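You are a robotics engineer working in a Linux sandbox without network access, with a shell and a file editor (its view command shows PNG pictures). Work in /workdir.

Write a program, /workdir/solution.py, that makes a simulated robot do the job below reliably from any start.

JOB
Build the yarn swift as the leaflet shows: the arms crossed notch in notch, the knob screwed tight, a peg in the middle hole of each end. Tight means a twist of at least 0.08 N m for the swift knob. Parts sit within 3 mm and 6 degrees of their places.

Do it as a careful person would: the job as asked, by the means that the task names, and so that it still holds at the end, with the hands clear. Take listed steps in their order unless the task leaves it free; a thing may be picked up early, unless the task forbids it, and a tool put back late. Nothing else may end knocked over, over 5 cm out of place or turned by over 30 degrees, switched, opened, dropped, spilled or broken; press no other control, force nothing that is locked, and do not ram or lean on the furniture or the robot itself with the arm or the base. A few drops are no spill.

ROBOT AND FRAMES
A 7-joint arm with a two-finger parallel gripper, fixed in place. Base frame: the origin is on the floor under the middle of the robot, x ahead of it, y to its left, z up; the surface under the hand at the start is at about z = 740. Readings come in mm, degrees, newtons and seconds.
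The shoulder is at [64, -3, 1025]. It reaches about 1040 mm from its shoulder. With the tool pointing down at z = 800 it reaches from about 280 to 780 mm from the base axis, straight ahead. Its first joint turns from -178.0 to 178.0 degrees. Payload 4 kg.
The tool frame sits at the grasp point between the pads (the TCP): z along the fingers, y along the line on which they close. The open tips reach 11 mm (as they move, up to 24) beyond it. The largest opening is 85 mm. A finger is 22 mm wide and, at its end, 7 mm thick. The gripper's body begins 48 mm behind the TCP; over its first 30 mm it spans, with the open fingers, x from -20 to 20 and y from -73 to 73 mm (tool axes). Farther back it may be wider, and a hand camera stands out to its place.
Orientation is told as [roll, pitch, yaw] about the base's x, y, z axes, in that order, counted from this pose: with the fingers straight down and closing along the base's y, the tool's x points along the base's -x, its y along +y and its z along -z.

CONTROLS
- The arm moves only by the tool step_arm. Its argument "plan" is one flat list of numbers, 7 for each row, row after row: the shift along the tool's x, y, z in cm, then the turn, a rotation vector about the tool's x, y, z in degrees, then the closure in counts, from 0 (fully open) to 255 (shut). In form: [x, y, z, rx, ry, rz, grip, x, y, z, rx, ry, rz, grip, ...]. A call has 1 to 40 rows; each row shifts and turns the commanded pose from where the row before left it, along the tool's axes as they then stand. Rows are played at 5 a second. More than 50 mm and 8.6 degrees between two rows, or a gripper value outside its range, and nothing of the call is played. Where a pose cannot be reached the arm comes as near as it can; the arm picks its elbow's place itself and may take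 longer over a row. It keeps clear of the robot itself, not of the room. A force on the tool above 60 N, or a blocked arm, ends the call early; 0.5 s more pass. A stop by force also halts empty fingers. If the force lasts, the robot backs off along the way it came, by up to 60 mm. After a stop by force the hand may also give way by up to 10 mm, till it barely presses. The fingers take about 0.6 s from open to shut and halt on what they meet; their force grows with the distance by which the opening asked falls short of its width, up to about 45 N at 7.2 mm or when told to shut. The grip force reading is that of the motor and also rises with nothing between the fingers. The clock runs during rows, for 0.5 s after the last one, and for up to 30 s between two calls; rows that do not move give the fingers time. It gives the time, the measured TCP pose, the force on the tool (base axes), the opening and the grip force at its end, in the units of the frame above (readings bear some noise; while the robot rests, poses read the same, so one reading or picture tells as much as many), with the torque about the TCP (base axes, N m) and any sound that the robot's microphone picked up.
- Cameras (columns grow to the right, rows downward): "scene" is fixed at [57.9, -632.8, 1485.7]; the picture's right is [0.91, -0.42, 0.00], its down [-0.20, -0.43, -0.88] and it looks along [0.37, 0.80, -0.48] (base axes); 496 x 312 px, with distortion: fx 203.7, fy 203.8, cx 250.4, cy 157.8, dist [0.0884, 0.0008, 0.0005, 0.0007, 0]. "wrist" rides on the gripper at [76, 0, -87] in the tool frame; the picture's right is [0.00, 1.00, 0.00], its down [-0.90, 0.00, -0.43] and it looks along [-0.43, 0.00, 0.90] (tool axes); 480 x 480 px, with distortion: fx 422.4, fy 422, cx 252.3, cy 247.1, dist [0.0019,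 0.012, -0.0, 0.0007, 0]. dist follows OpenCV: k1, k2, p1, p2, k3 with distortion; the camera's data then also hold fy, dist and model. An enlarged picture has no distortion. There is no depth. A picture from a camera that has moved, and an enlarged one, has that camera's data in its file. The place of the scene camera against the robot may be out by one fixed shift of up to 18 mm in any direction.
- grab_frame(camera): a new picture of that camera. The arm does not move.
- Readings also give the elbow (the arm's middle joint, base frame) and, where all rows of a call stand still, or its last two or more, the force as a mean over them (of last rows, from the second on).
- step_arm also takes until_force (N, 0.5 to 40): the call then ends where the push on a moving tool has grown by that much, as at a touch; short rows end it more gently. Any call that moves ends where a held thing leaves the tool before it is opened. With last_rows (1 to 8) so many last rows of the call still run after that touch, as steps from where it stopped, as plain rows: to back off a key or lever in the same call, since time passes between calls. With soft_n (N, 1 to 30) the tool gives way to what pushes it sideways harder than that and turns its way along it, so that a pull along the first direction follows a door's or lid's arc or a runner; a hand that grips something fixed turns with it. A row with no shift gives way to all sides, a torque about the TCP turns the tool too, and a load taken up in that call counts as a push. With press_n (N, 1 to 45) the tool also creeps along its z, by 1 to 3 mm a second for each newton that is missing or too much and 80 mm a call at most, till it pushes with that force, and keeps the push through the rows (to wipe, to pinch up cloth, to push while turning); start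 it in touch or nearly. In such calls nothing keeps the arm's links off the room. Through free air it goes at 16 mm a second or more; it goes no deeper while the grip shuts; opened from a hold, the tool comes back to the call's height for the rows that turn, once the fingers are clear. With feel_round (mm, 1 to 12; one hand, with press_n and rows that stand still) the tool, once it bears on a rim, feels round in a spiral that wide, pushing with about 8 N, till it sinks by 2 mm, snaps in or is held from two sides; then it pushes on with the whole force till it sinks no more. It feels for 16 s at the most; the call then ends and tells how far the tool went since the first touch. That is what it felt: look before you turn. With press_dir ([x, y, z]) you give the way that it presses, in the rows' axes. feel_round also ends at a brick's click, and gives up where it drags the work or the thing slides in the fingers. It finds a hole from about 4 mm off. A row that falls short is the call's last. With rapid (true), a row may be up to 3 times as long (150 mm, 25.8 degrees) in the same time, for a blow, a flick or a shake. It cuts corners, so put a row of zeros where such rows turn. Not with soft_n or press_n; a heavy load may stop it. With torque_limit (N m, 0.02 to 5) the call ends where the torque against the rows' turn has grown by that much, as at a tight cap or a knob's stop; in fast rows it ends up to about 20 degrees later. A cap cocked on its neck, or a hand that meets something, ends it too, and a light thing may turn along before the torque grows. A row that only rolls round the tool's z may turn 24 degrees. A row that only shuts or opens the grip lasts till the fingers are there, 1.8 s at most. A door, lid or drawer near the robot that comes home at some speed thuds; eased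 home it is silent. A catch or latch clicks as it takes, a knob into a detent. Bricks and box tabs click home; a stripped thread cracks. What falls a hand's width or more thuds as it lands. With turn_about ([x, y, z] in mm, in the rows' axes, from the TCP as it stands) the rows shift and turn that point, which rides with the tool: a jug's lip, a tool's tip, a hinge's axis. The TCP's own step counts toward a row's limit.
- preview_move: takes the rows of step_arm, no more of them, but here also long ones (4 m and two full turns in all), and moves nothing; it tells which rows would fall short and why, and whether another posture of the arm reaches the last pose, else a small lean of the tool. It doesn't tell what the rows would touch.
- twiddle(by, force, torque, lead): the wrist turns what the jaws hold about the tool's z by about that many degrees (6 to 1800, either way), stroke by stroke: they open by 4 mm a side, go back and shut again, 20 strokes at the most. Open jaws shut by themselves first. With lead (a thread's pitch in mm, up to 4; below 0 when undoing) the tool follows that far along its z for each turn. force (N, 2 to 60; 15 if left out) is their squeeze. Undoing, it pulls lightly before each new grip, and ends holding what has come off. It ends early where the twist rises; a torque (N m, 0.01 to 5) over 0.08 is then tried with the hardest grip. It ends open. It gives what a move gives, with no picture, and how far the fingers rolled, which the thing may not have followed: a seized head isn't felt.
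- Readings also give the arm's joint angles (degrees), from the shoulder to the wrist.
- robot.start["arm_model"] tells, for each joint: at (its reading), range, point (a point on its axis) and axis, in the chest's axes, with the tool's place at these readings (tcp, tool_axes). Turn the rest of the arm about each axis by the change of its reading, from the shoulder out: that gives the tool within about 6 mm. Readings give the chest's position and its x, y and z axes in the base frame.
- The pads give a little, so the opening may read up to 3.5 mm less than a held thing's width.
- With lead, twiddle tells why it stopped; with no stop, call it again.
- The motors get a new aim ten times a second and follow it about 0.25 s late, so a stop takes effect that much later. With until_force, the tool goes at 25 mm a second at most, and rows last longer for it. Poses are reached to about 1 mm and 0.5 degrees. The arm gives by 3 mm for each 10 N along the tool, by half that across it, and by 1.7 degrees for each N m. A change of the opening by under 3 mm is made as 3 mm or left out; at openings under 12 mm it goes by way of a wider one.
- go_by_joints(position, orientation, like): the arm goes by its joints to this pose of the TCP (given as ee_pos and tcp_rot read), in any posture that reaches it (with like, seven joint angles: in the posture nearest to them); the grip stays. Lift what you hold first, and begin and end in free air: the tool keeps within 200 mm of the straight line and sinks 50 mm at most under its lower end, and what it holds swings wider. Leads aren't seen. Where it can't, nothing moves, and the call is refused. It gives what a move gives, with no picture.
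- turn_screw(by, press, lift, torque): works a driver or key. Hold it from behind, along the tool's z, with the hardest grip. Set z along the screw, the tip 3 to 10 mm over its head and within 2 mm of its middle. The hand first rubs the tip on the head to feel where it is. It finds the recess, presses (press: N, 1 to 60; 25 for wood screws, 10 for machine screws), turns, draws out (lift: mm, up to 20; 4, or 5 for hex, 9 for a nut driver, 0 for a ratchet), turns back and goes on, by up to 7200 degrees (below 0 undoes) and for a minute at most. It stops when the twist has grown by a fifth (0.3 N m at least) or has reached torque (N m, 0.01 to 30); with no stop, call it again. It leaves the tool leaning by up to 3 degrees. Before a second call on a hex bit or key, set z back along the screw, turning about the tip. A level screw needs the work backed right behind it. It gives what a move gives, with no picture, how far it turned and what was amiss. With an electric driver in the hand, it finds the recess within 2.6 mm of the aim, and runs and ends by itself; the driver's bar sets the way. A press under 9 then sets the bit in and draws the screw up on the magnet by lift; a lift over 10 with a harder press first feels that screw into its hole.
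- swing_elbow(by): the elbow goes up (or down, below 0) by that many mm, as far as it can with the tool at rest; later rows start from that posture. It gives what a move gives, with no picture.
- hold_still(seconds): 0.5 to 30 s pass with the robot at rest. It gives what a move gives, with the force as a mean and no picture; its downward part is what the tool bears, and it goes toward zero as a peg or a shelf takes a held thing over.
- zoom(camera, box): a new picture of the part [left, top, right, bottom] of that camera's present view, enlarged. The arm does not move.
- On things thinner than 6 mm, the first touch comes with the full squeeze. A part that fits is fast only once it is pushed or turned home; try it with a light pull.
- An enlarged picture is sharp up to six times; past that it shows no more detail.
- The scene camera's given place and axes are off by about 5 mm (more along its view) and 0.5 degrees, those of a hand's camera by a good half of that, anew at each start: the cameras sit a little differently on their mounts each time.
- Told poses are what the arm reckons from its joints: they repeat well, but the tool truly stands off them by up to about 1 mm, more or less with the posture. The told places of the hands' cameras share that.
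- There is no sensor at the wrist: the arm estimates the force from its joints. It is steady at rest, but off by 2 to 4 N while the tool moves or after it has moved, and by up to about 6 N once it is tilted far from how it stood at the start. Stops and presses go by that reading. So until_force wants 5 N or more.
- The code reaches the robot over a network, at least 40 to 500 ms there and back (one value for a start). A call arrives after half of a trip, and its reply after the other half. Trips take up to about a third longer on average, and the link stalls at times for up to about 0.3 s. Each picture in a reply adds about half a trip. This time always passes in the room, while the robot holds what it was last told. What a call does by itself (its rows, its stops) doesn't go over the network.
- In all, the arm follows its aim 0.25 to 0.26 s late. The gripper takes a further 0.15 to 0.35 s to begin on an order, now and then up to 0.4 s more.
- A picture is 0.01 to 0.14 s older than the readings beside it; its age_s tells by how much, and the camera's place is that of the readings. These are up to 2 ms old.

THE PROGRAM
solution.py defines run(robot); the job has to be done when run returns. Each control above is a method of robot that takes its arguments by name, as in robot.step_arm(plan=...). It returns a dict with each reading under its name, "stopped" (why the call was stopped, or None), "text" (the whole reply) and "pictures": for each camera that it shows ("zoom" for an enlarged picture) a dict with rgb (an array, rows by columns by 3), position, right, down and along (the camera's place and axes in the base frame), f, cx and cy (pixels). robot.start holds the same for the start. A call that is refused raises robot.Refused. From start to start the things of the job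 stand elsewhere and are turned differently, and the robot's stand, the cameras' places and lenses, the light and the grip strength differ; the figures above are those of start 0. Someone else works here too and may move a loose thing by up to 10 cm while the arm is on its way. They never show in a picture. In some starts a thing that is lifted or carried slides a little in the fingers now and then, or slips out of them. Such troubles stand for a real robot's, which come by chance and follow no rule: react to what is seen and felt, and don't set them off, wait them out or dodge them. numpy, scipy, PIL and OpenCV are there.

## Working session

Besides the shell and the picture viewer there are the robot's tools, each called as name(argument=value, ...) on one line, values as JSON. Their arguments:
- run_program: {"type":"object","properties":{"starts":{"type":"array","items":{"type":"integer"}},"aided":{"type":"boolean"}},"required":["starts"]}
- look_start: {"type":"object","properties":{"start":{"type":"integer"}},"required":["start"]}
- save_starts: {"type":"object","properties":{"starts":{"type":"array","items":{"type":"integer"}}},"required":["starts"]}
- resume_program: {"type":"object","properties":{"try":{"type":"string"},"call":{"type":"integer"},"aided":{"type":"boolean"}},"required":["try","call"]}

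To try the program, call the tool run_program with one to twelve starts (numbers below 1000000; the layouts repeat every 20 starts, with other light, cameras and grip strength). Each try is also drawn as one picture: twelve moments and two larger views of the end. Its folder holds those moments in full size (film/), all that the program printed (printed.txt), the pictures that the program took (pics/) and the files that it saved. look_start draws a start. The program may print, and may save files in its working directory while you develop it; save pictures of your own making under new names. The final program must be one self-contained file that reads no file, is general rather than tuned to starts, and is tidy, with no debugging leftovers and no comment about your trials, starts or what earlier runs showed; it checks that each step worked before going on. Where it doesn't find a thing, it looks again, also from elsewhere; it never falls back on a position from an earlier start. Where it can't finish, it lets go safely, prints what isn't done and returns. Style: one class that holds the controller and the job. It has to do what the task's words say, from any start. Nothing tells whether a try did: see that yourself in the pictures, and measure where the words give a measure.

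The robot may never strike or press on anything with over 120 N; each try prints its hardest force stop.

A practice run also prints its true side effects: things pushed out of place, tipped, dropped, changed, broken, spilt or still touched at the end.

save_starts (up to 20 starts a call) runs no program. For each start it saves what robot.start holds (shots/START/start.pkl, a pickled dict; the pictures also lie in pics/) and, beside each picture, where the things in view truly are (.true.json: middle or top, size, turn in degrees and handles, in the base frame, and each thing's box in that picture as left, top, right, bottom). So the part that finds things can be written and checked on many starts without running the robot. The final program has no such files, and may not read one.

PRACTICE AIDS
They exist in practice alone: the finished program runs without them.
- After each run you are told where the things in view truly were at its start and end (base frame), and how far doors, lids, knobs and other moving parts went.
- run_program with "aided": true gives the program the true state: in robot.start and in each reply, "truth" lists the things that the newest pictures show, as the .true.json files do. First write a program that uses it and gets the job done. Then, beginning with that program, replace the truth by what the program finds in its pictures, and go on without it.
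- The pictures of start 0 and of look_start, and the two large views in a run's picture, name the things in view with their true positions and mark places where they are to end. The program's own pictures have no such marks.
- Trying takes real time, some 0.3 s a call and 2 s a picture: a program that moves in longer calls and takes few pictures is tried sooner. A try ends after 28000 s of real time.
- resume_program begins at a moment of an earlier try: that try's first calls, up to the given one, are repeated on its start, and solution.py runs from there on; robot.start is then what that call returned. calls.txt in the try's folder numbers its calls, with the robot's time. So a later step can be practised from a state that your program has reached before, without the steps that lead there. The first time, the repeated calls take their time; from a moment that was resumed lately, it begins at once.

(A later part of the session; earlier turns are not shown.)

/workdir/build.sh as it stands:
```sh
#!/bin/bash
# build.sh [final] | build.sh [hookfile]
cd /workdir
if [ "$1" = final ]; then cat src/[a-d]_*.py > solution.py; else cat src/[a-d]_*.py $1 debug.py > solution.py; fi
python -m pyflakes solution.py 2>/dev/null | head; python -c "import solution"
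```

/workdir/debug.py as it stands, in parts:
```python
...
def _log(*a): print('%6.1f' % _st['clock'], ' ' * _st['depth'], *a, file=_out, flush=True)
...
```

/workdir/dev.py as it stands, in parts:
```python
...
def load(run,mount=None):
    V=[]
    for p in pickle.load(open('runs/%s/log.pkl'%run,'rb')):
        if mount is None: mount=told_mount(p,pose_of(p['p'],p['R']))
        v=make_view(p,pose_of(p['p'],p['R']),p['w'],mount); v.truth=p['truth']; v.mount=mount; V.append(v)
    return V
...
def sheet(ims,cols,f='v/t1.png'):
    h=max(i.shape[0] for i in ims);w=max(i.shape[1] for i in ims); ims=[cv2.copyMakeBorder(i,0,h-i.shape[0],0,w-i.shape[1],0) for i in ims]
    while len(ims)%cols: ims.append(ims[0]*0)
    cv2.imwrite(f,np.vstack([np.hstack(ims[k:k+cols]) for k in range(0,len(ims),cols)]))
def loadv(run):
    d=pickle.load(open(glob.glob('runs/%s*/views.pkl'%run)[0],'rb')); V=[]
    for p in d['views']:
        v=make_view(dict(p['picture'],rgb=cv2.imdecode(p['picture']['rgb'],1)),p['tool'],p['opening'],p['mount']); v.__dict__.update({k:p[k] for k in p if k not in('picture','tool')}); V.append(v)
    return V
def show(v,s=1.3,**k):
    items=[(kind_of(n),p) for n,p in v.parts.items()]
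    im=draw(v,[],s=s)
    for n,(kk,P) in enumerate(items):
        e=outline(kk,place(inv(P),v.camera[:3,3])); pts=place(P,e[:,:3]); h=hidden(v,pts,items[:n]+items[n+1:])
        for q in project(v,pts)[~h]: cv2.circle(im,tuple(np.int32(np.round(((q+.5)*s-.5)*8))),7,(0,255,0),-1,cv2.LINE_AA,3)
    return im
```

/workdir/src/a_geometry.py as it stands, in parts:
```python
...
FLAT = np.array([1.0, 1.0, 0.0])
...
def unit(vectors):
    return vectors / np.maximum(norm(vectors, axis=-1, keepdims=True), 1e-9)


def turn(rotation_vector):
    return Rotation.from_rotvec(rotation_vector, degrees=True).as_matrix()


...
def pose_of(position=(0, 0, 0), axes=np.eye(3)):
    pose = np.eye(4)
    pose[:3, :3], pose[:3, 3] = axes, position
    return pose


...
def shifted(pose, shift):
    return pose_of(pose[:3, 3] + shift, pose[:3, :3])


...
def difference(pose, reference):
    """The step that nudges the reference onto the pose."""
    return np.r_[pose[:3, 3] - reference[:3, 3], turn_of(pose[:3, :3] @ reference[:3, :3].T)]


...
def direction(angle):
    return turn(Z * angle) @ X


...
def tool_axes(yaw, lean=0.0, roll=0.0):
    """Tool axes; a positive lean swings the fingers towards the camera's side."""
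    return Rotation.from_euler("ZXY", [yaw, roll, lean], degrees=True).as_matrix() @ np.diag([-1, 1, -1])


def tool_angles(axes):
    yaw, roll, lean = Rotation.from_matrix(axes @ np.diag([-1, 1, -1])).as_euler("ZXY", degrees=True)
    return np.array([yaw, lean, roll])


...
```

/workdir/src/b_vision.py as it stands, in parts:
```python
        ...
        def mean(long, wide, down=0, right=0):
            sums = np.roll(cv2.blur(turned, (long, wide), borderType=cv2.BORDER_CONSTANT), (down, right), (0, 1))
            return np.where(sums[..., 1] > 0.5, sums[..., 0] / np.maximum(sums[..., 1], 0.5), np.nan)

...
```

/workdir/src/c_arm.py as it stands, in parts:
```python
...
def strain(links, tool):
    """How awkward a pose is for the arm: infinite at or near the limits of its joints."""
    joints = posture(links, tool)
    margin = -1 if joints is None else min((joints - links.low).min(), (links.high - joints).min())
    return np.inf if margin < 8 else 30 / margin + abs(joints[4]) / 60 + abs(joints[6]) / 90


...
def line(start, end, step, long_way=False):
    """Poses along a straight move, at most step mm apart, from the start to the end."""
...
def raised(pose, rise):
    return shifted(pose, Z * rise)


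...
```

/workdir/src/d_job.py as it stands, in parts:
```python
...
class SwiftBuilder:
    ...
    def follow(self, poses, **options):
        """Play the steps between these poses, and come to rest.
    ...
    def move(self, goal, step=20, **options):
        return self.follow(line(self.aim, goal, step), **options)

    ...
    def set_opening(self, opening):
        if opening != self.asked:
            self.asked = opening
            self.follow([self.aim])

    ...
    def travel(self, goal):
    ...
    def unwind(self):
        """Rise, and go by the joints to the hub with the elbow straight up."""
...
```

View /workdir/runs/024_start1/film.png

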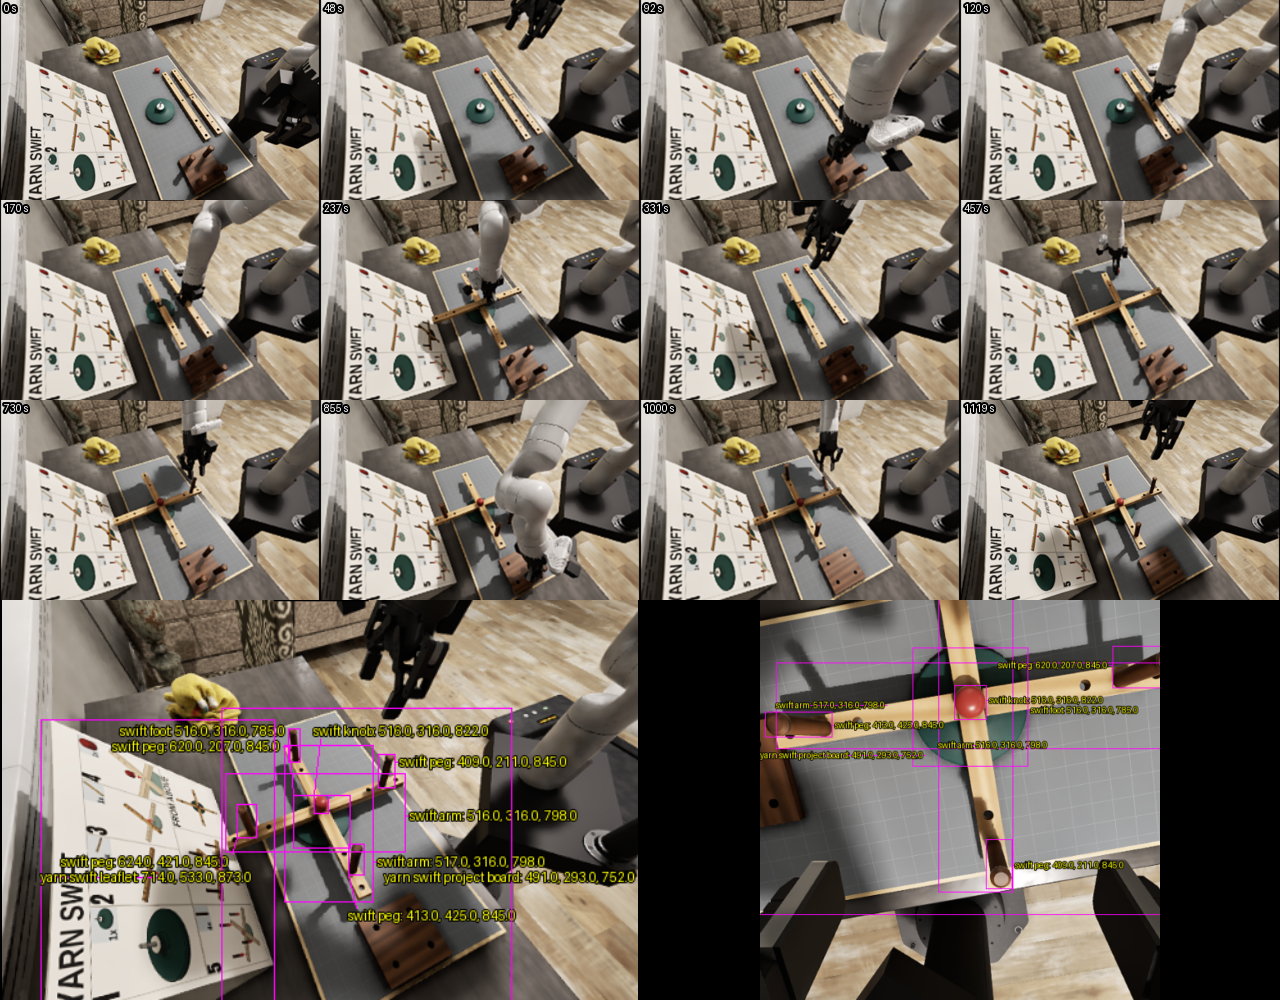

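```bash
cd /workdir && python - <<'E'
from dev import *
V=loadv('024_start1')
for i,v in enumerate(V):
    if 700<v.clock<910: print(i,v.clock,v.tool[:3,3],tool_angles(v.tool[:3,:3]),[(t['centre'],t['tilt']) for t in v.truth if 'peg' in t['name'] and t['centre'][1]<330 and t['centre'][0]<500])
E
awk '$1>695 && $1<760' runs/024_start1/log.txt | cut -c1-190 | grep -v 'refit .*\. \.\|check_hold' | head -60
```

```text
52 701.9 [346.3 494.1 841.2] [-14.96  25.2   -0.09] []
53 708.9 [434.3 188.4 907. ] [-44.79  25.3   -0.45] [([434.0, 189.0, 894.0], 0)]
54 721.9 [409.7 211.2 864.9] [-44.98  26.2   -0.45] [([409.0, 212.0, 852.0], 1)]
55 729.9 [409.2 210.9 929.2] [-45.01  25.5   -0.18] [([409.0, 212.0, 845.0], 0)]
56 737.0 [295.4 444.6 885.4] [150.23  25.1    0.36] [([409.0, 212.0, 845.0], 0)]
57 740.9 [296.2 444.3 821.5] [149.77  25.1    0.27] [([409.0, 212.0, 845.0], 0)]
58 749.9 [296.  443.8 841.1] [150.24  25.4   -0.09] [([409.0, 212.0, 845.0], 0)]
59 756.4 [594.9 403.3 906.5] [-150.09   24.6     0.64] [([409.0, 212.0, 845.0], 0)]
60 767.7 [624.  422.3 864.3] [-149.8    24.8     1.09] [([409.0, 212.0, 845.0], 0)]
61 777.2 [623.6 421.5 927.8] [-149.81   25.21    1.72] [([409.0, 212.0, 845.0], 0)]
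62 783.6 [302.9 536.3 885.6] [-14.76  25.2   -0.09] [([409.0, 212.0, 845.0], 0)]
63 787.4 [303.6 536.3 822.3] [-14.86  25.2   -0.09] [([409.0, 212.0, 845.0], 0)]
64 798.1 [304.  536.5 841.8] [-14.86  25.2   -0.09] [([409.0, 212.0, 845.0], 0)]
65 803.1 [435.8 399.8 908.3] [-44.88  25.     0.18] [([409.0, 212.0, 845.0], 0)]
66 816.2 [411.7 423.6 866. ] [-44.89  24.9    0.63] [([407.0, 214.0, 847.0], 3)]
67 820.8 [433.8 399.8 904.4] [-44.84  23.7    0.55] [([381.0, 286.0, 757.0], 90)]
68 830.9 [411.  423.4 866.2] [-44.81  24.5    0.91] [([381.0, 286.0, 757.0], 90)]
69 838.9 [412.1 423.2 931. ] [-44.85  24.7    0.55] [([381.0, 286.0, 757.0], 90)]
70 842.3 [253.7 487.7 885.5] [-15.02  24.8   -0.18] [([381.0, 286.0, 757.0], 90)]
71 846.1 [254.  486.5 822.2] [-14.98  25.1    0.18] [([381.0, 286.0, 757.0], 90)]
72 856.6 [255.4 486.9 840.6] [-14.97  24.8   -0.27] [([381.0, 286.0, 757.0], 90)]
73 872.7 [599.5 235.5 906.7] [120.01  24.1   -0.91] [([381.0, 286.0, 757.0], 90)]
74 885.9 [619.6 206.6 864.3] [119.85  24.3   -0.55] [([381.0, 286.0, 757.0], 90)]
75 895.3 [619.5 206.6 928.9] [120.41  24.7   -0.45] [([381.0, 286.0, 757.0], 90)]
76 902.1 [ 378.9  416.2 1051.4] [-127.36   25.4    -0.09] [([381.0, 286.0, 757.0], 90)]
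77 905.4 [ 492.1  301.5 1050.6] [-144.92   24.8    -0.18] [([381.0, 286.0, 757.0], 90)]
78 908.6 [ 608.2  187.1 1050.9] [-161.22   25.     -0.18] [([381.0, 286.0, 757.0], 90)]
 695.7      = True [ 0.07  0.36 -0.01 -0.06  0.06  0.04] F [-0.9, 0.3, 1.6]
 695.7    LOOK 51 <346.3 494.3 821.5|-15.0 25.2 -0.1>
 695.7      = True sc 0.89 n 161 [346.44 493.62 749.67] ax [ 0.09  0.11 57.3 ] h -0.0 err [ 0.5 -0.3 -0.3] tilt 0 yaw -45.0
 695.7    settle <346.5 493.7 815.7|-15.0 25.3 -0.1> .
 698.3      = None [-0.24 -0.34 -0.47  0.02 -0.08  0.04] F [-0.9, 1.5, 2.8]
 699.8     = True
 699.8   lift
 699.8    feel_to <346.4 493.6 840.5|-15.0 25.2 -0.1>
 701.9      = True [-0.14  0.49  0.72  0.01 -0.05  0.03] F [-1.2, 1.4, -0.5]
 701.9    LOOK 52 <346.3 494.1 841.2|-15.0 25.2 -0.1>
 701.9      in hand [-27.62   0.38  59.18] [ 24.51  -0.33 -51.79] sc 0.78 w 16.4 err [ 0.   0.2 -0.1] tilt 0 yaw -45.0
 708.9   LOOK 53 <434.3 188.4 907.0|-44.8 25.3 -0.5>
 708.9     in hand [-27.68   0.34  59.12] [ 24.57  -0.26 -51.76] sc 0.84 w 16.4 err [ 0.1 -0.4 -0.3] tilt 0 yaw -75.0
 708.9     = True sc 0.98 n 80 [516.84 316.27 797.73] ax [ -0.6    0.51 -57.29] h -135.8 err [ 0.8 -0.7 -0.3] tilt 180 yaw 44.0
 711.6   settle <410.3 210.7 874.2|-45.0 26.2 -0.3> .
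 719.6     = None [ 0.16 -0.13  0.19 -0.07  0.1  -0.03] F [-0.1, 0.7, 0.7]
 719.6   feel_to <410.2 210.8 865.2|-45.0 26.2 -0.3> 1.5 6
 721.9     = True [-0.55  0.39 -0.31 -0.07  0.1  -0.03] F [1.1, 1.2, 2.5]
 721.9   LOOK 54 <409.7 211.2 864.9|-45.0 26.2 -0.4>
 721.9     in hand [-27.5    0.5   59.19] [ 24.49  -0.32 -51.8 ] sc 0.82 w 16.4 err [ 0.3 -0.3 -0.4] tilt 1 yaw -75.0
 721.9     = True sc 0.93 n 39 [516.94 316.21 797.73] ax [ -0.46   0.29 -57.3 ] h -136.1 err [ 0.9 -0.8 -0.3] tilt 180 yaw 44.0
 721.9   settle <409.6 211.4 858.6|-45.0 25.8 -0.4> . 1
 725.6     = None [ 0.26 -0.02 -0.13 -0.22  0.18  0.  ] F [-2.1, 1.7, 2.3]
 725.6   release
 729.9    LOOK 55 <409.2 210.9 929.2|-45.0 25.5 -0.2>
 729.9     = .
 729.9     = True sc 0.82 n 37 [516.8  316.02 797.73] ax [ -0.28  -0.08 -57.3 ] h -135.9 err [ 0.8 -1.  -0.3] tilt 180 yaw 44.0
 729.9     = True sc 0.84 n 134 [408.92 211.31 791.47] ax [ 0.22 -0.15 57.3 ] h -30.0 err [ 0.1 -0.8 -1.5] tilt 0 yaw -74.0
 729.9  fit_peg upper arm -1
 729.9   grasp first peg .
 729.9    plan first peg . None
 729.9      = <295.7 445.0 815.8|150.0 25.0 0.3>
 737.0    LOOK 56 <295.4 444.6 885.4|150.2 25.1 0.4>
 737.0      = True sc 0.87 n 153 [296.29 444.27 749.82] ax [ 0.04  0.02 57.3 ] h 0.0 err [ 0.3 -0.7 -0.2] tilt 0 yaw -45.0
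 737.0    feel_to <296.3 444.3 821.8|150.0 25.2 0.0>
 740.9      = True [-0.14  0.01 -0.32 -0.15  0.21 -0.23] F [0.0, 1.7, -0.2]
 740.9    LOOK 57 <296.2 444.3 821.5|149.8 25.1 0.3>
 740.9      = True sc 0.92 n 161 [296.23 444.31 749.86] ax [-0.12 -0.08 57.3 ] h 0.0 err [ 0.1 -0.8 -0.1] tilt 0 yaw -45.0
 740.9    settle <296.1 444.2 815.9|150.0 25.3 -0.1> .
 746.5      = None [ 0.11 -0.33  0.14 -0.08 -0.07  0.24] F [0.3, 3.0, 1.6]
 747.8     = True
 747.8   lift
 747.8    feel_to <296.1 444.1 840.9|150.1 25.3 -0.1>
 749.9      = True [-0.13 -0.3   0.18 -0.05 -0.04  0.15] F [-0.5, 0.7, 0.7]
 749.9    LOOK 58 <296.0 443.8 841.1|150.2 25.4 -0.1>
 749.9      in hand [-28.27  -0.53  59.78] [ 24.1    0.85 -51.98] sc 0.81 w 16.8 err [-0.4 -0.2 -0. ] tilt 1 yaw -45.0
 756.4   LOOK 59 <594.9 403.3 906.5|-150.1 24.6 0.6>
 756.4     in hand [-28.52  -0.54  59.52] [ 24.31   0.86 -51.88] sc 0.88 w 16.8 err [-0.5 -0.4 -0.5] tilt 0 yaw 15.0
 756.4     = True sc 0.85 n 58 [516.61 316.01 797.73] ax [ -0.11  -0.16 -57.3 ] h -135.5 err [ 0.6 -1.  -0.3] tilt 180 yaw 44.0
 759.1   settle <624.1 422.0 874.2|-149.8 24.9 0.9> .
```

```bash
cd /workdir && awk '$1>800 && $1<840' runs/024_start1/log.txt | cut -c1-190 | grep -v 'refit .*\. \.\|check_hold' | head -40; python - <<'E'
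from dev import *
V=loadv('024_start1')
for i in (61,65,66,67,68,69): print(i,[(t['name'][6:],t['centre'],t['yaw'],t['tilt']) for t in V[i].truth if t['name'].startswith('swift') and t['centre'][2]!=802])
sheet([show(V[i],1) for i in (65,66,67)],3)
E
```

```text
 803.1   LOOK 65 <435.8 399.8 908.3|-44.9 25.0 0.2>
 803.1     in hand [-28.32  -0.16  60.05] [ 24.38   0.36 -51.85] sc 0.88 w 16.4 err [ 0.  -0.1 -0.1] tilt 0 yaw -75.0
 803.1     = True sc 0.95 n 53 [516.75 316.38 797.82] ax [-0.22 -0.15 57.3 ] h 134.3 err [-0.2 -0.6 -0.2] tilt 0 yaw -46.0
 805.8   settle <411.5 423.4 875.1|-44.9 25.1 0.6> .
 813.9     = None [ 0.64 -0.8   0.31 -0.16 -0.17 -0.04] F [-2.8, -0.4, 0.4]
 813.9   feel_to <411.5 423.4 866.1|-44.9 25.1 0.6> 1.5 6
 816.2     = True [ 0.2   0.17 -0.09 -0.16 -0.17 -0.04] F [-0.8, -0.3, 2.7]
 816.2   LOOK 66 <411.7 423.6 866.0|-44.9 24.9 0.6>
 816.2     in hand [-28.36  -0.1   60.18] [ 24.33   0.3  -51.88] sc 0.87 w 16.4 err [ 0.1 -0.3 -0.5] tilt 1 yaw -75.0
 816.2     = True sc 0.95 n 36 [516.82 316.29 797.82] ax [-1.28  0.84 57.28] h 134.4 err [-0.2 -0.7 -1.2] tilt 3 yaw -46.0
 818.5   STOP  thud [409.7, 424.7, 889.7] [-0.1, 1.3, 0.9] 
 820.8   LOOK 67 <433.8 399.8 904.4|-44.8 23.7 0.5>
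 820.8     in hand [-27.93  -0.01  60.22] [ 23.87   0.18 -52.09] sc 0.90 w 16.4 err [ 0.4 -0.4  0. ] tilt 1 yaw -75.0
 820.8     = True sc 0.96 n 50 [516.88 316.11 797.82] ax [-0.38 -0.32 57.3 ] h 134.3 err [ 0.9  0.1 -0.2] tilt 0 yaw -46.0
 823.5   settle <411.3 423.2 875.1|-44.9 24.6 0.7> .
 828.5     = None [ 0.17 -0.09  0.41 -0.06  0.25  0.05] F [-0.9, -0.4, 1.5]
 828.5   feel_to <411.4 423.2 866.1|-44.9 24.6 0.7> 1.5 6
 830.9     = True [-0.39  0.16  0.11  0.12 -0.22  0.04] F [1.0, 0.3, 0.8]
 830.9   LOOK 68 <411.0 423.4 866.2|-44.8 24.5 0.9>
 830.9     in hand [-27.86   0.1   60.35] [ 23.79   0.1  -52.13] sc 0.87 w 16.4 err [ 0.5 -0.5 -0.3] tilt 1 yaw -75.0
 830.9     = True sc 0.97 n 34 [516.73 316.27 797.82] ax [-0.08 -0.66 57.3 ] h 134.0 err [ 0.7  0.3 -0.2] tilt 0 yaw -46.0
 830.9   settle <412.0 423.4 860.7|-44.9 24.9 0.6> . 1
 834.6     = None [0.09 0.06 0.31 0.19 0.04 0.02] F [0.2, 0.4, 2.0]
 834.6   release
 838.9    LOOK 69 <412.1 423.2 931.0|-44.9 24.7 0.5>
 838.9     = .
 838.9     = True sc 0.88 n 64 [516.54 316.3  797.82] ax [-0.83 -0.89 57.29] h 133.9 err [ 0.5  0.3 -0.2] tilt 0 yaw -46.0
 838.9     = True sc 0.87 n 134 [412.6  423.67 791.34] ax [ 0.14  0.07 57.3 ] h -30.0 err [-0.3 -0.3 -1.7] tilt 0 yaw -74.0
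 838.9  fit_peg lower arm -1
 838.9   grasp second peg .
 838.9    plan second peg . None
 838.9      = <253.7 487.5 815.8|-15.0 25.0 -0.1>
61 [('arm', [517.0, 317.0, 798.0], -46.0, 0), ('arm', [516.0, 317.0, 798.0], 44.0, 180), ('peg', [624.0, 421.0, 845.0], 14.0, 0), ('peg', [409.0, 212.0, 845.0], -75.0, 0), ('knob', [516.0, 316.0, 822.0], -161.0, 0), ('foot', [516.0, 316.0, 785.0], -45.0, 0)]
65 [('arm', [517.0, 317.0, 798.0], -46.0, 0), ('arm', [516.0, 317.0, 798.0], 44.0, 180), ('peg', [624.0, 421.0, 845.0], 14.0, 0), ('peg', [409.0, 212.0, 845.0], -75.0, 0), ('peg', [436.0, 400.0, 894.0], -75.0, 0), ('knob', [516.0, 316.0, 822.0], -161.0, 0), ('foot', [516.0, 316.0, 785.0], -45.0, 0)]
66 [('arm', [517.0, 317.0, 799.0], -46.0, 3), ('arm', [516.0, 316.0, 799.0], 44.0, 177), ('peg', [623.0, 422.0, 845.0], 14.0, 3), ('peg', [407.0, 214.0, 847.0], -75.0, 3), ('peg', [412.0, 424.0, 852.0], -75.0, 1), ('knob', [516.0, 316.0, 822.0], -161.0, 0), ('foot', [516.0, 316.0, 785.0], -45.0, 0)]
67 [('arm', [516.0, 316.0, 798.0], -46.0, 0), ('arm', [516.0, 316.0, 798.0], 45.0, 180), ('peg', [623.0, 421.0, 845.0], 31.0, 0), ('peg', [381.0, 286.0, 757.0], -178.0, 90), ('peg', [434.0, 400.0, 890.0], -75.0, 1), ('knob', [516.0, 316.0, 822.0], -161.0, 0), ('foot', [516.0, 316.0, 785.0], -45.0, 0)]
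68 [('arm', [516.0, 316.0, 798.0], -46.0, 0), ('arm', [516.0, 316.0, 798.0], 44.0, 180), ('peg', [623.0, 421.0, 845.0], 31.0, 0), ('peg', [381.0, 286.0, 757.0], -178.0, 90), ('peg', [411.0, 424.0, 852.0], -75.0, 1), ('knob', [516.0, 316.0, 822.0], -161.0, 0), ('foot', [516.0, 316.0, 785.0], -45.0, 0)]
69 [('arm', [516.0, 316.0, 798.0], -46.0, 0), ('arm', [516.0, 316.0, 798.0], 44.0, 180), ('peg', [623.0, 421.0, 845.0], 31.0, 0), ('peg', [381.0, 286.0, 757.0], -178.0, 90), ('peg', [413.0, 424.0, 845.0], -74.0, 0), ('knob', [516.0, 316.0, 822.0], -161.0, 0), ('foot', [516.0, 316.0, 785.0], -45.0, 0)]
```

View /workdir/v/t1.png

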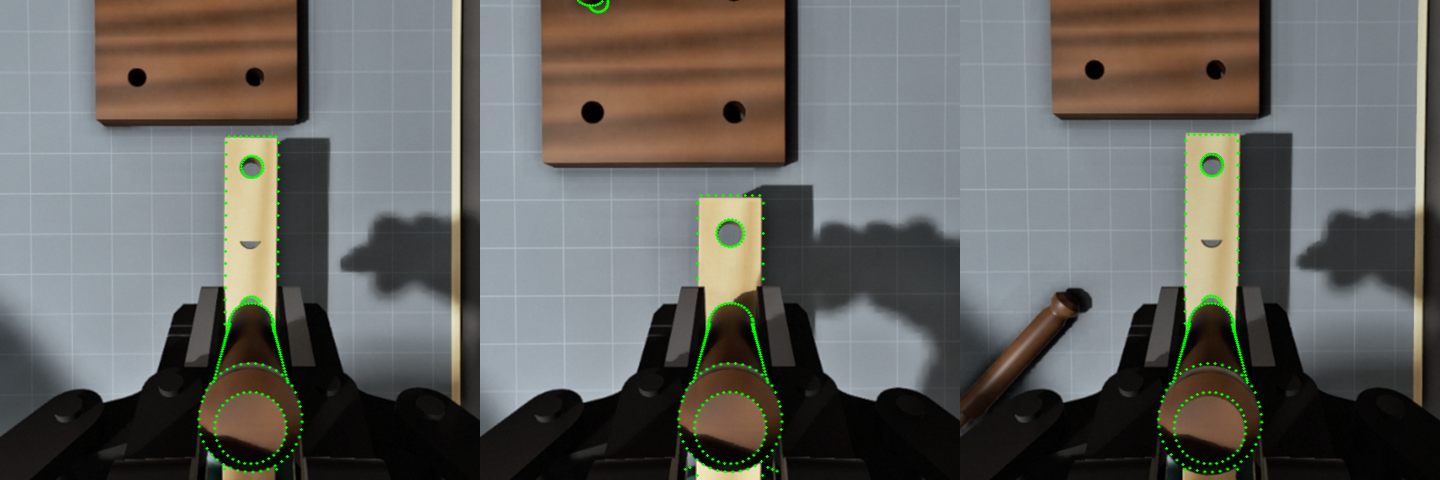

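```bash
cd /workdir && cat > an_settle.py <<'E'
import re,sys,glob,numpy as np
np.set_printoptions(precision=2,suppress=True,linewidth=200)
R=[]
for f in sum([glob.glob('runs/%s*/log.txt'%a) for a in sys.argv[1:]],[]):
    L=open(f).read().split('\n')
    for a,b in zip(L,L[1:]):
        m=re.search(r'(settle|feel_to) <(\S+) (\S+) (\S+)\|',a); n=re.search(r'= (None|True) \[([^\]]*)\]',b)
        if m and n:
            p=np.array([float(m[2])-0,float(m[3])]); u=p/np.linalg.norm(p); e=np.array(n[2].split(),float)
            R.append((m[1]=='settle',e[:2]@u,e[:2]@[-u[1],u[0]],e[2],float(b.split()[0])-float(a.split()[0])))
R=np.array(R)
for k in (1,0):
    r=R[R[:,0]==k][:,1:]; print('settle' if k else 'feel',len(r),'rms',np.sqrt((r**2).mean(0)),'p90',np.percentile(abs(r),90,axis=0),'max',abs(r).max(0))
E
python an_settle.py 023 024_start4 024_start3 024_start1; ls exp_* t_* h_*; cat h_servo*.py 2>/dev/null | head -50
```

```text
settle 103 rms [0.25 0.24 0.29 5.22] p90 [0.37 0.38 0.45 7.76] max [0.66 1.02 0.96 8.2 ]
feel 97 rms [0.4  0.45 0.54 2.76] p90 [0.62 0.67 0.87 3.84] max [1.36 1.95 1.65 5.1 ]
exp_carry.py
exp_drop.py
exp_rel.py
exp_rock.py
h_none.py
h_servo.py
h_x.py
t_cal.py
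t_det.py


def HOOK(b):
    def run():
        b.unwind()
        aim = [b.hub()]
        def go(g, step=20, **k): b.follow(line(aim[0], g, step), **k); aim[0] = g
        for g in (pose_of((600, 280, 900), tool_axes(-135)), pose_of((500, 400, 920), tool_axes(-150, 25))):
            go(raised(g, 30)); go(g, 8)
            for tag, d, step in (('up3', [0, 0, 3, 0, 0, 0], 20), ('mix', [2, -2, 3, .7, .7, 1], 20), ('up10 slow', [0, 0, 10, 0, 0, 0], 1.5), ('mix2', [-4, 4, 6, 0, 0, 0], 3)):
                E = []
                for k in range(5): go(nudged(g, np.array(d, float))); go(g, step); E.append(difference(b.tool, g))
                _log(tag, 'mean', np.mean(E, axis=0), 'sd', np.std(E, axis=0))
            E = []
            for k in range(10): gg = raised(g, -2 * k - 2); go(gg); E.append(difference(b.tool, gg))
            _log('stairs mean', np.mean(E, axis=0), 'sd', np.std(E, axis=0))
            E = []; rng = np.random.default_rng(0)
            for k in range(10): gg = nudged(g, rng.normal(size=6) * [8, 8, 8, 2, 2, 2]); go(gg); E.append(difference(b.tool, gg))
            _log('random mean', np.mean(E, axis=0), 'sd', np.std(E, axis=0))
    b.run = run
```

```bash
cd /workdir && cat > h_x.py <<'E'
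LIMIT = 5000
def HOOK(b):
    b.unwind(); b.set_opening(16)
    rng = np.random.default_rng(0); R = {}
    for n in range(10):
        p = np.r_[(515, 318) + 150 * direction(45 + 90 * n)[:2] + rng.normal(0, 20, 2), 900]
        yaws = [y for y in range(0, 360, 15) if np.isfinite(strain(b.links, pose_of(p, tool_axes(y, 25))))]
        g = pose_of(p, tool_axes(min(yaws, key=lambda y: strain(b.links, pose_of(p, tool_axes(y, 25))) + rng.random() * 0.5), 25))
        u = unit(p * FLAT); t = np.cross(Z, u); A = np.array([u, t, Z])
        def err(g): return A @ difference(b.tool, g)[:3]
        def path(*offs): 
            P = [b.aim]
            for o in offs: P += line(P[-1], shifted(g, np.array(o, float) @ A), 8)[1:]
            b.follow(P)
        for tag, offs in dict(up=[(0, 0, 2.5), (0, 0, 0)], side=[(0, 4, 6), (0, 0, 3), (0, 0, 0)], diag=[(0, 3, 4), (0, 0, 0)],
                              dither=[(0, 3, 4), (0, -2, 1), (0, 1.2, 1), (0, -0.7, 0), (0, 0.3, 0), (0, 0, 0)]).items():
            b.travel(shifted(g, [25, -20, 35])); b.travel(raised(g, 14)); E = []
            for k in range(5): path(*offs); E.append(err(g))
            for k in (3, 6): b.move(raised(g, -k), 1.5); E.append(err(raised(g, -k)))
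            R.setdefault(tag, []).append(E)
    _pk.dump(R, open('R.pkl', 'wb'))
    for tag, E in R.items():
        E = np.array(E); _log(tag, 'rms\n', np.sqrt((E ** 2).mean(0)).T, '\nmax lateral', norm(E[..., :2], axis=-1).max(0))
    return True
E
./build.sh h_x.py
```

```text
(no output)
```

run_program(starts=[1], aided=true)

```text
start 1: the program ran to its end; ended at 631 s after 363 calls; force stops 0; side effects: none; picture: runs/030_start1/film.png
truly, at the start (base frame, mm): swift arm middle [395.0, 197.0, 758.0], turned -45.0 degrees; swift arm middle [435.0, 238.0, 758.0], turned -45.0 degrees; swift peg middle [296.0, 445.0, 802.0], turned -45.0 degrees; swift peg middle [254.0, 487.0, 802.0], turned -45.0 degrees; swift peg middle [346.0, 494.0, 802.0], turned -45.0 degrees; swift peg middle [303.0, 537.0, 802.0], turned -45.0 degrees; swift knob middle [620.0, 90.0, 762.0], turned 150.0 degrees; yarn swift project board middle [491.0, 293.0, 752.0], turned -45.0 degrees; swift foot middle [515.0, 318.0, 785.0], turned -45.0 degrees
truly, at the end (base frame, mm): swift arm middle [395.0, 197.0, 758.0], turned -45.0 degrees; swift arm middle [435.0, 238.0, 758.0], turned -45.0 degrees; swift peg middle [296.0, 445.0, 802.0], turned -45.0 degrees; swift peg middle [254.0, 487.0, 802.0], turned -45.0 degrees; swift peg middle [346.0, 494.0, 802.0], turned -45.0 degrees; swift peg middle [303.0, 537.0, 802.0], turned -45.0 degrees; swift knob middle [620.0, 90.0, 762.0], turned 150.0 degrees; yarn swift project board middle [491.0, 293.0, 752.0], turned -45.0 degrees; swift foot middle [515.0, 318.0, 785.0], turned -45.0 degrees; yarn swift leaflet middle [714.0, 533.0, 873.0], turned -43.0 degrees
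```

```bash
cd /workdir && tail -22 runs/030_start1/log.txt | cut -c1-230
```

```text
   0.0  unwind
 630.4  up rms
 [[0.33 0.36 0.35 0.16 0.3  0.32 0.22]
 [0.31 0.22 0.23 0.25 0.27 0.2  0.28]
 [0.32 0.46 0.32 0.39 0.22 0.42 0.24]] 
max lateral [0.83 0.76 0.64 0.57 0.68 0.54 0.74]
 630.4  side rms
 [[0.3  0.32 0.31 0.33 0.19 0.36 0.2 ]
 [0.27 0.26 0.31 0.39 0.29 0.28 0.19]
 [0.4  0.39 0.29 0.33 0.19 0.41 0.44]] 
max lateral [0.65 0.74 0.67 1.04 0.63 0.83 0.4 ]
 630.4  diag rms
 [[0.31 0.45 0.38 0.2  0.18 0.22 0.24]
 [0.22 0.22 0.11 0.22 0.29 0.21 0.41]
 [0.22 0.29 0.28 0.2  0.3  0.26 0.34]] 
max lateral [0.56 0.85 1.03 0.44 0.59 0.43 0.92]
 630.4  dither rms
 [[0.33 0.38 0.4  0.28 0.3  0.41 0.3 ]
 [0.25 0.23 0.42 0.21 0.24 0.39 0.31]
 [0.26 0.26 0.48 0.28 0.31 0.38 0.34]] 
max lateral [0.65 0.74 0.98 0.71 0.54 0.86 0.82]
 630.4  cpu 1.732245718
```

```bash
cd /workdir && awk '$1>1026' runs/024_start1/log.txt | cut -c1-190 | grep -v ' settle\| feel_to\|refit .*\. \.\|= None\|check_hold\|rough' | grep -v '^1[01]...[0-9] *= True sc 0... n .* tilt \(0\|180\) ' | head -50;  python - <<'E'
from dev import *
V=loadv('024_start1')
print(len(V))
sheet([show(V[i],1) for i in (85,95,len(V)-6)],3)
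E
```

```text
1027.1   LOOK 95 <441.5 169.7 920.4|-50.3 61.4 0.3>
1027.1     in hand [-59.46  -0.23  54.85] [ 50.69   0.32 -26.71] sc 0.85 w 16.0 err [-0.4  0.6 -1.1] tilt 1 yaw 136.0
1027.1     = False sc 0.91 n 8 [515.76 315.88 797.59] ax [  0.74  -0.69 -57.29] h -136.3 err [-0.2 -0.1 -0.4] tilt 180 yaw 44.0
1027.1  !! fit_peg RuntimeError('the upper arm is not where it was') 
1027.1  let_go
1027.1   put_down
1027.1   !! put_down RuntimeError('there is no place for the third peg') 
1032.2     = True [0.9  0.3  0.76 0.   0.   0.  ] F [-1.2, -1.0, 3.4]
1033.5   unwind
1043.8  look_round
1046.7   LOOK 96 <378.5 416.7 1050.9|-127.7 24.7 -0.1>
1050.0   LOOK 97 <492.7 301.8 1050.1|-144.9 25.0 -0.2>
1053.2   LOOK 98 <608.7 187.1 1050.4|-161.3 24.8 -0.3>
1053.2  fit_peg upper arm 1
1053.2   grasp third peg .
1053.2    plan third peg . None
1053.2      = <429.8 186.3 815.9|135.0 25.0 0.4>
1059.2    LOOK 99 <430.0 185.9 885.5|135.0 25.2 0.5>
1063.1      = True [-0.16  0.39 -0.25  0.06 -0.19 -0.06] F [-0.3, 0.3, 2.6]
1063.1    LOOK 100 <430.2 185.3 821.6|134.9 25.1 -0.1>
1067.0     = True
1067.0   lift
1069.1      = True [-0.08 -0.03  0.09 -0.02 -0.02 -0.02] F [-1.3, 1.3, -0.2]
1069.1    LOOK 101 <430.1 184.9 840.7|134.9 25.1 -0.1>
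1069.1      in hand [-28.37   0.35  60.33] [ 24.33  -0.28 -51.88] sc 0.84 w 16.4 err [-1.  -0.1  0. ] tilt 0 yaw 134.0
1081.5   LOOK 102 <432.1 189.2 908.1|-45.2 24.7 -0.2>
1081.5     in hand [-28.49   0.2   60.47] [ 24.33  -0.13 -51.88] sc 0.84 w 16.4 err [0.3 0.1 0.3] tilt 0 yaw -46.0
1091.6     = True [ 0.42 -0.53 -0.52  0.13  0.02  0.24] F [-0.1, 0.3, 0.4]
1091.6   LOOK 103 <409.5 210.5 866.2|-44.8 26.0 -0.2>
1091.6     in hand [-28.34   0.34  60.51] [ 24.26  -0.17 -51.91] sc 0.81 w 16.4 err [ 0.5 -0.3 -0.6] tilt 1 yaw -46.0
1095.3   release
1099.6    LOOK 104 <408.9 210.7 930.4|-44.8 25.6 -0.4>
1099.6     = .
1099.6  look_round
1106.1   LOOK 105 <379.0 416.3 1051.3|-127.5 25.2 0.2>
1109.3   LOOK 106 <492.2 301.4 1049.9|-145.0 24.9 -0.3>
1112.6   LOOK 107 <608.8 186.9 1050.7|-161.3 25.0 0.0>
1112.6  let_go
1114.5   unwind
1118.8  cpu 31.584898033
108
```

View /workdir/v/t1.png

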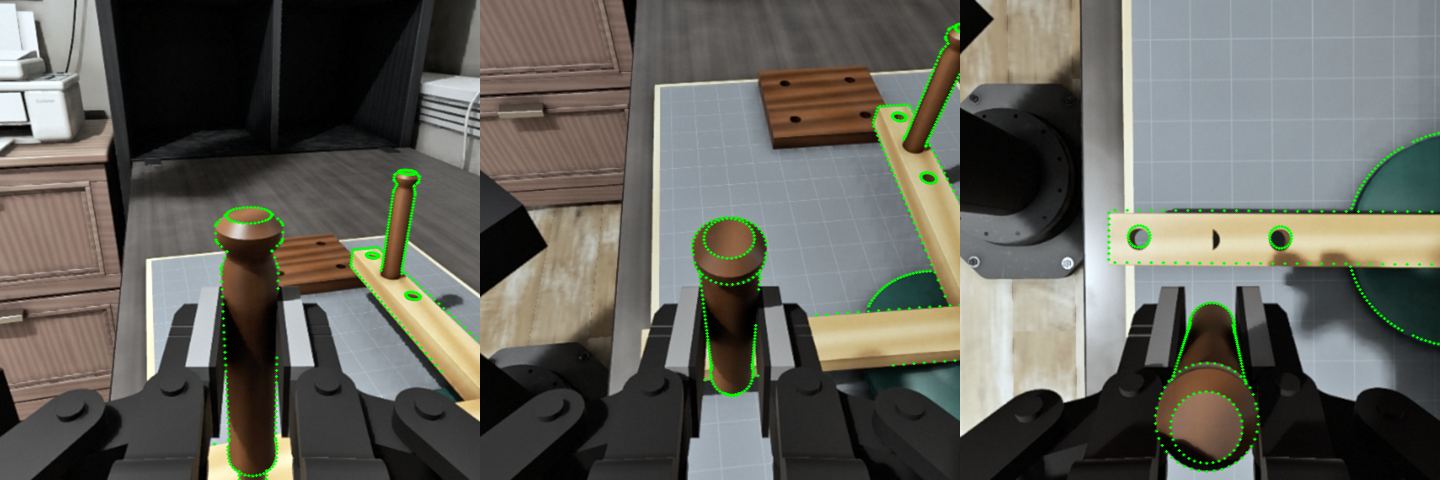

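```bash
cd /workdir && python - <<'E'
from dev import *
import json
ims=[]
for s in range(20):
    T={}
    for f in glob.glob('shots/%d/**/*.true.json'%s,recursive=True):
        d=json.load(open(f)); d=d if isinstance(d,list) else d.get('things',d)
        for t in d: T[t['name']]=t
    f=np.array(T['swift foot']['centre'])
    print(s,f[:2],[(n,(turn(Z*45)@(np.array(t['centre'])-f)).round(),t['size']) for n,t in T.items() if 'swift' not in n])
    ims.append(cv2.resize(cv2.imread(glob.glob('shots/%d/**/*scene.png'%s,recursive=True)[0])[20:260,90:410],None,fx=1.1,fy=1.1))
sheet(ims,5)
E
```

```text
Traceback (most recent call last):
  File "<stdin>", line 9, in <module>
KeyError: 'swift foot'
```

View /workdir/v/t1.png

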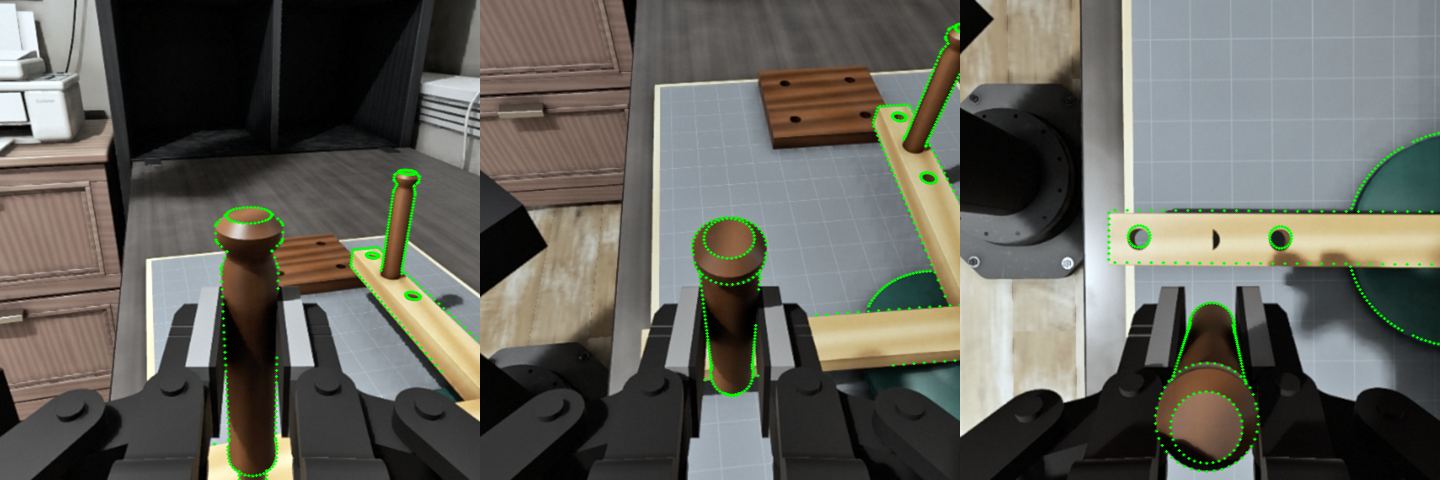

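```bash
cd /workdir && find shots/0 -type f | head; python - <<'E'
from dev import *
import json
ims=[]; names=set()
for s in range(20):
    for f in glob.glob('shots/%d/**/*.true.json'%s,recursive=True):
        d=json.load(open(f)); d=d if isinstance(d,list) else d.get('things',d)
        names|={t['name'] for t in d}
    ims.append(cv2.resize(cv2.imread(glob.glob('shots/%d/**/*scene.png'%s,recursive=True)[0])[20:260,90:410],None,fx=1.1,fy=1.1))
print(names); sheet(ims,5)
E
```

```text
shots/0/start.pkl
shots/0/pics/000_wrist.true.json
shots/0/pics/000_scene.png
shots/0/pics/000_wrist.json
shots/0/pics/000_scene.json
shots/0/pics/000_scene.true.json
shots/0/pics/000_wrist.png
{'yarn swift leaflet', 'swift arm', 'swift foot', 'swift knob', 'yarn swift project board', 'swift peg'}
```

View /workdir/v/t1.png

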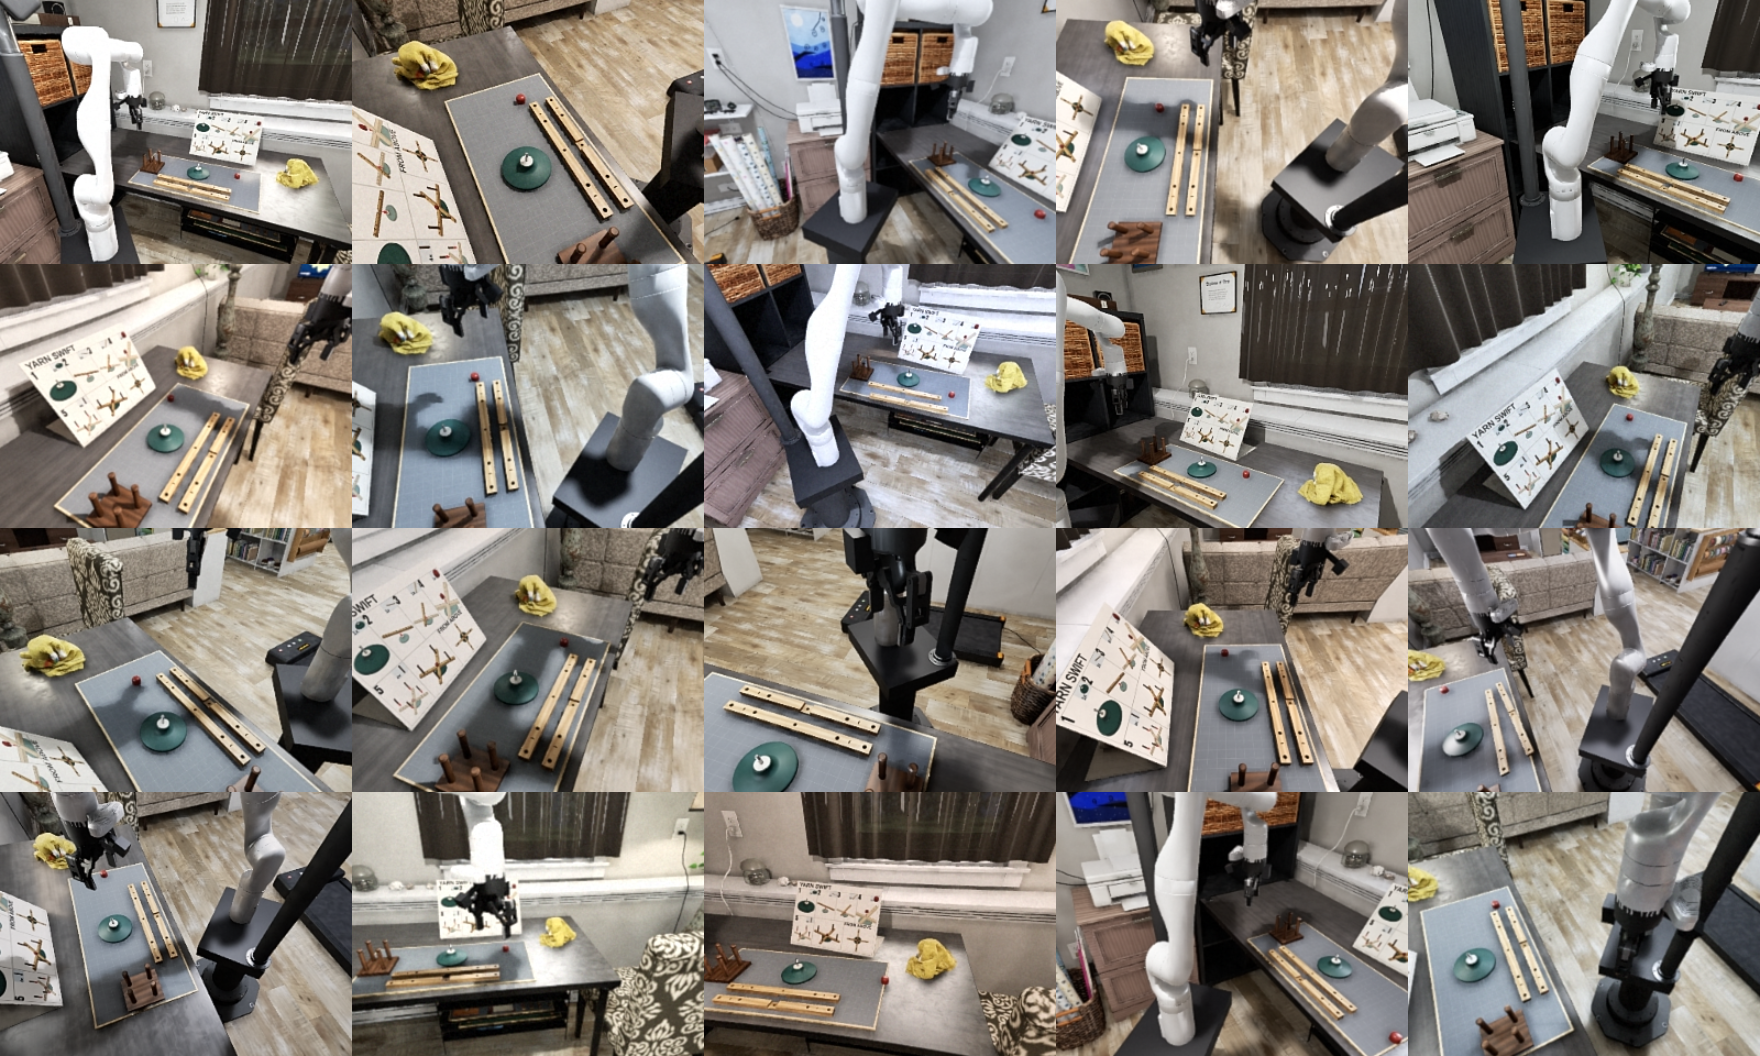

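```bash
cd /workdir && python - <<'E'
import pickle,numpy as np
np.set_printoptions(precision=2,suppress=True,linewidth=200)
R=pickle.load(open('runs/030_start1/R.pkl','rb')); E=np.concatenate([np.array(v) for v in R.values()])
for a in range(3):
    print('axis',a,'corr 4->5 %.2f 5->6 %.2f 3->4 %.2f'%tuple(np.corrcoef(E[:,i,a],E[:,i+1,a])[0,1] for i in (4,5,3)), 'mean',E[:,:,a].mean(0))
l=np.linalg.norm(E[...,:2],axis=-1); g=l[:,4]<0.33
print(g.sum(),np.sort(l[g,5]),np.sort(l[~g,5]))
print(E[:6,:,:2].transpose(0,2,1))
E
```

```text
axis 0 corr 4->5 0.35 5->6 0.02 3->4 0.08 mean [-0.07  0.04  0.02 -0.01  0.03 -0.01 -0.02]
axis 1 corr 4->5 0.22 5->6 -0.31 3->4 -0.05 mean [-0.05  0.02  0.06  0.   -0.02 -0.    0.03]
axis 2 corr 4->5 -0.16 5->6 -0.52 3->4 -0.26 mean [-0.11 -0.03 -0.05 -0.04 -0.06  0.01  0.06]
20 [0.1  0.11 0.12 0.13 0.19 0.2  0.21 0.25 0.3  0.35 0.36 0.39 0.4  0.41 0.46 0.47 0.5  0.6  0.8  0.83] [0.08 0.21 0.24 0.24 0.25 0.3  0.34 0.35 0.37 0.4  0.42 0.43 0.43 0.46 0.51 0.54 0.59 0.61 0.77 0.86]
[[[-0.5  -0.5  -0.14 -0.11  0.31 -0.47 -0.25]
  [-0.06 -0.06 -0.42 -0.56 -0.12  0.17 -0.22]]

 [[ 0.05  0.12 -0.02  0.05  0.32  0.39  0.04]
  [ 0.21  0.13  0.14  0.07 -0.23 -0.16 -0.08]]

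 [[ 0.05 -0.   -0.6  -0.15 -0.25  0.04  0.06]
  [ 0.31  0.23 -0.01 -0.03 -0.21  0.09  0.54]]

 [[-0.77 -0.01  0.4   0.3   0.35 -0.34 -0.05]
  [-0.33 -0.25 -0.27  0.08  0.58  0.38 -0.03]]

 [[ 0.19 -0.59 -0.53  0.11  0.3   0.52 -0.56]
  [-0.37 -0.1   0.35  0.05  0.16  0.13  0.49]]

 [[ 0.26  0.76  0.19 -0.09 -0.52 -0.17  0.05]
  [-0.27 -0.07 -0.05 -0.04 -0.17 -0.25 -0.05]]]
```

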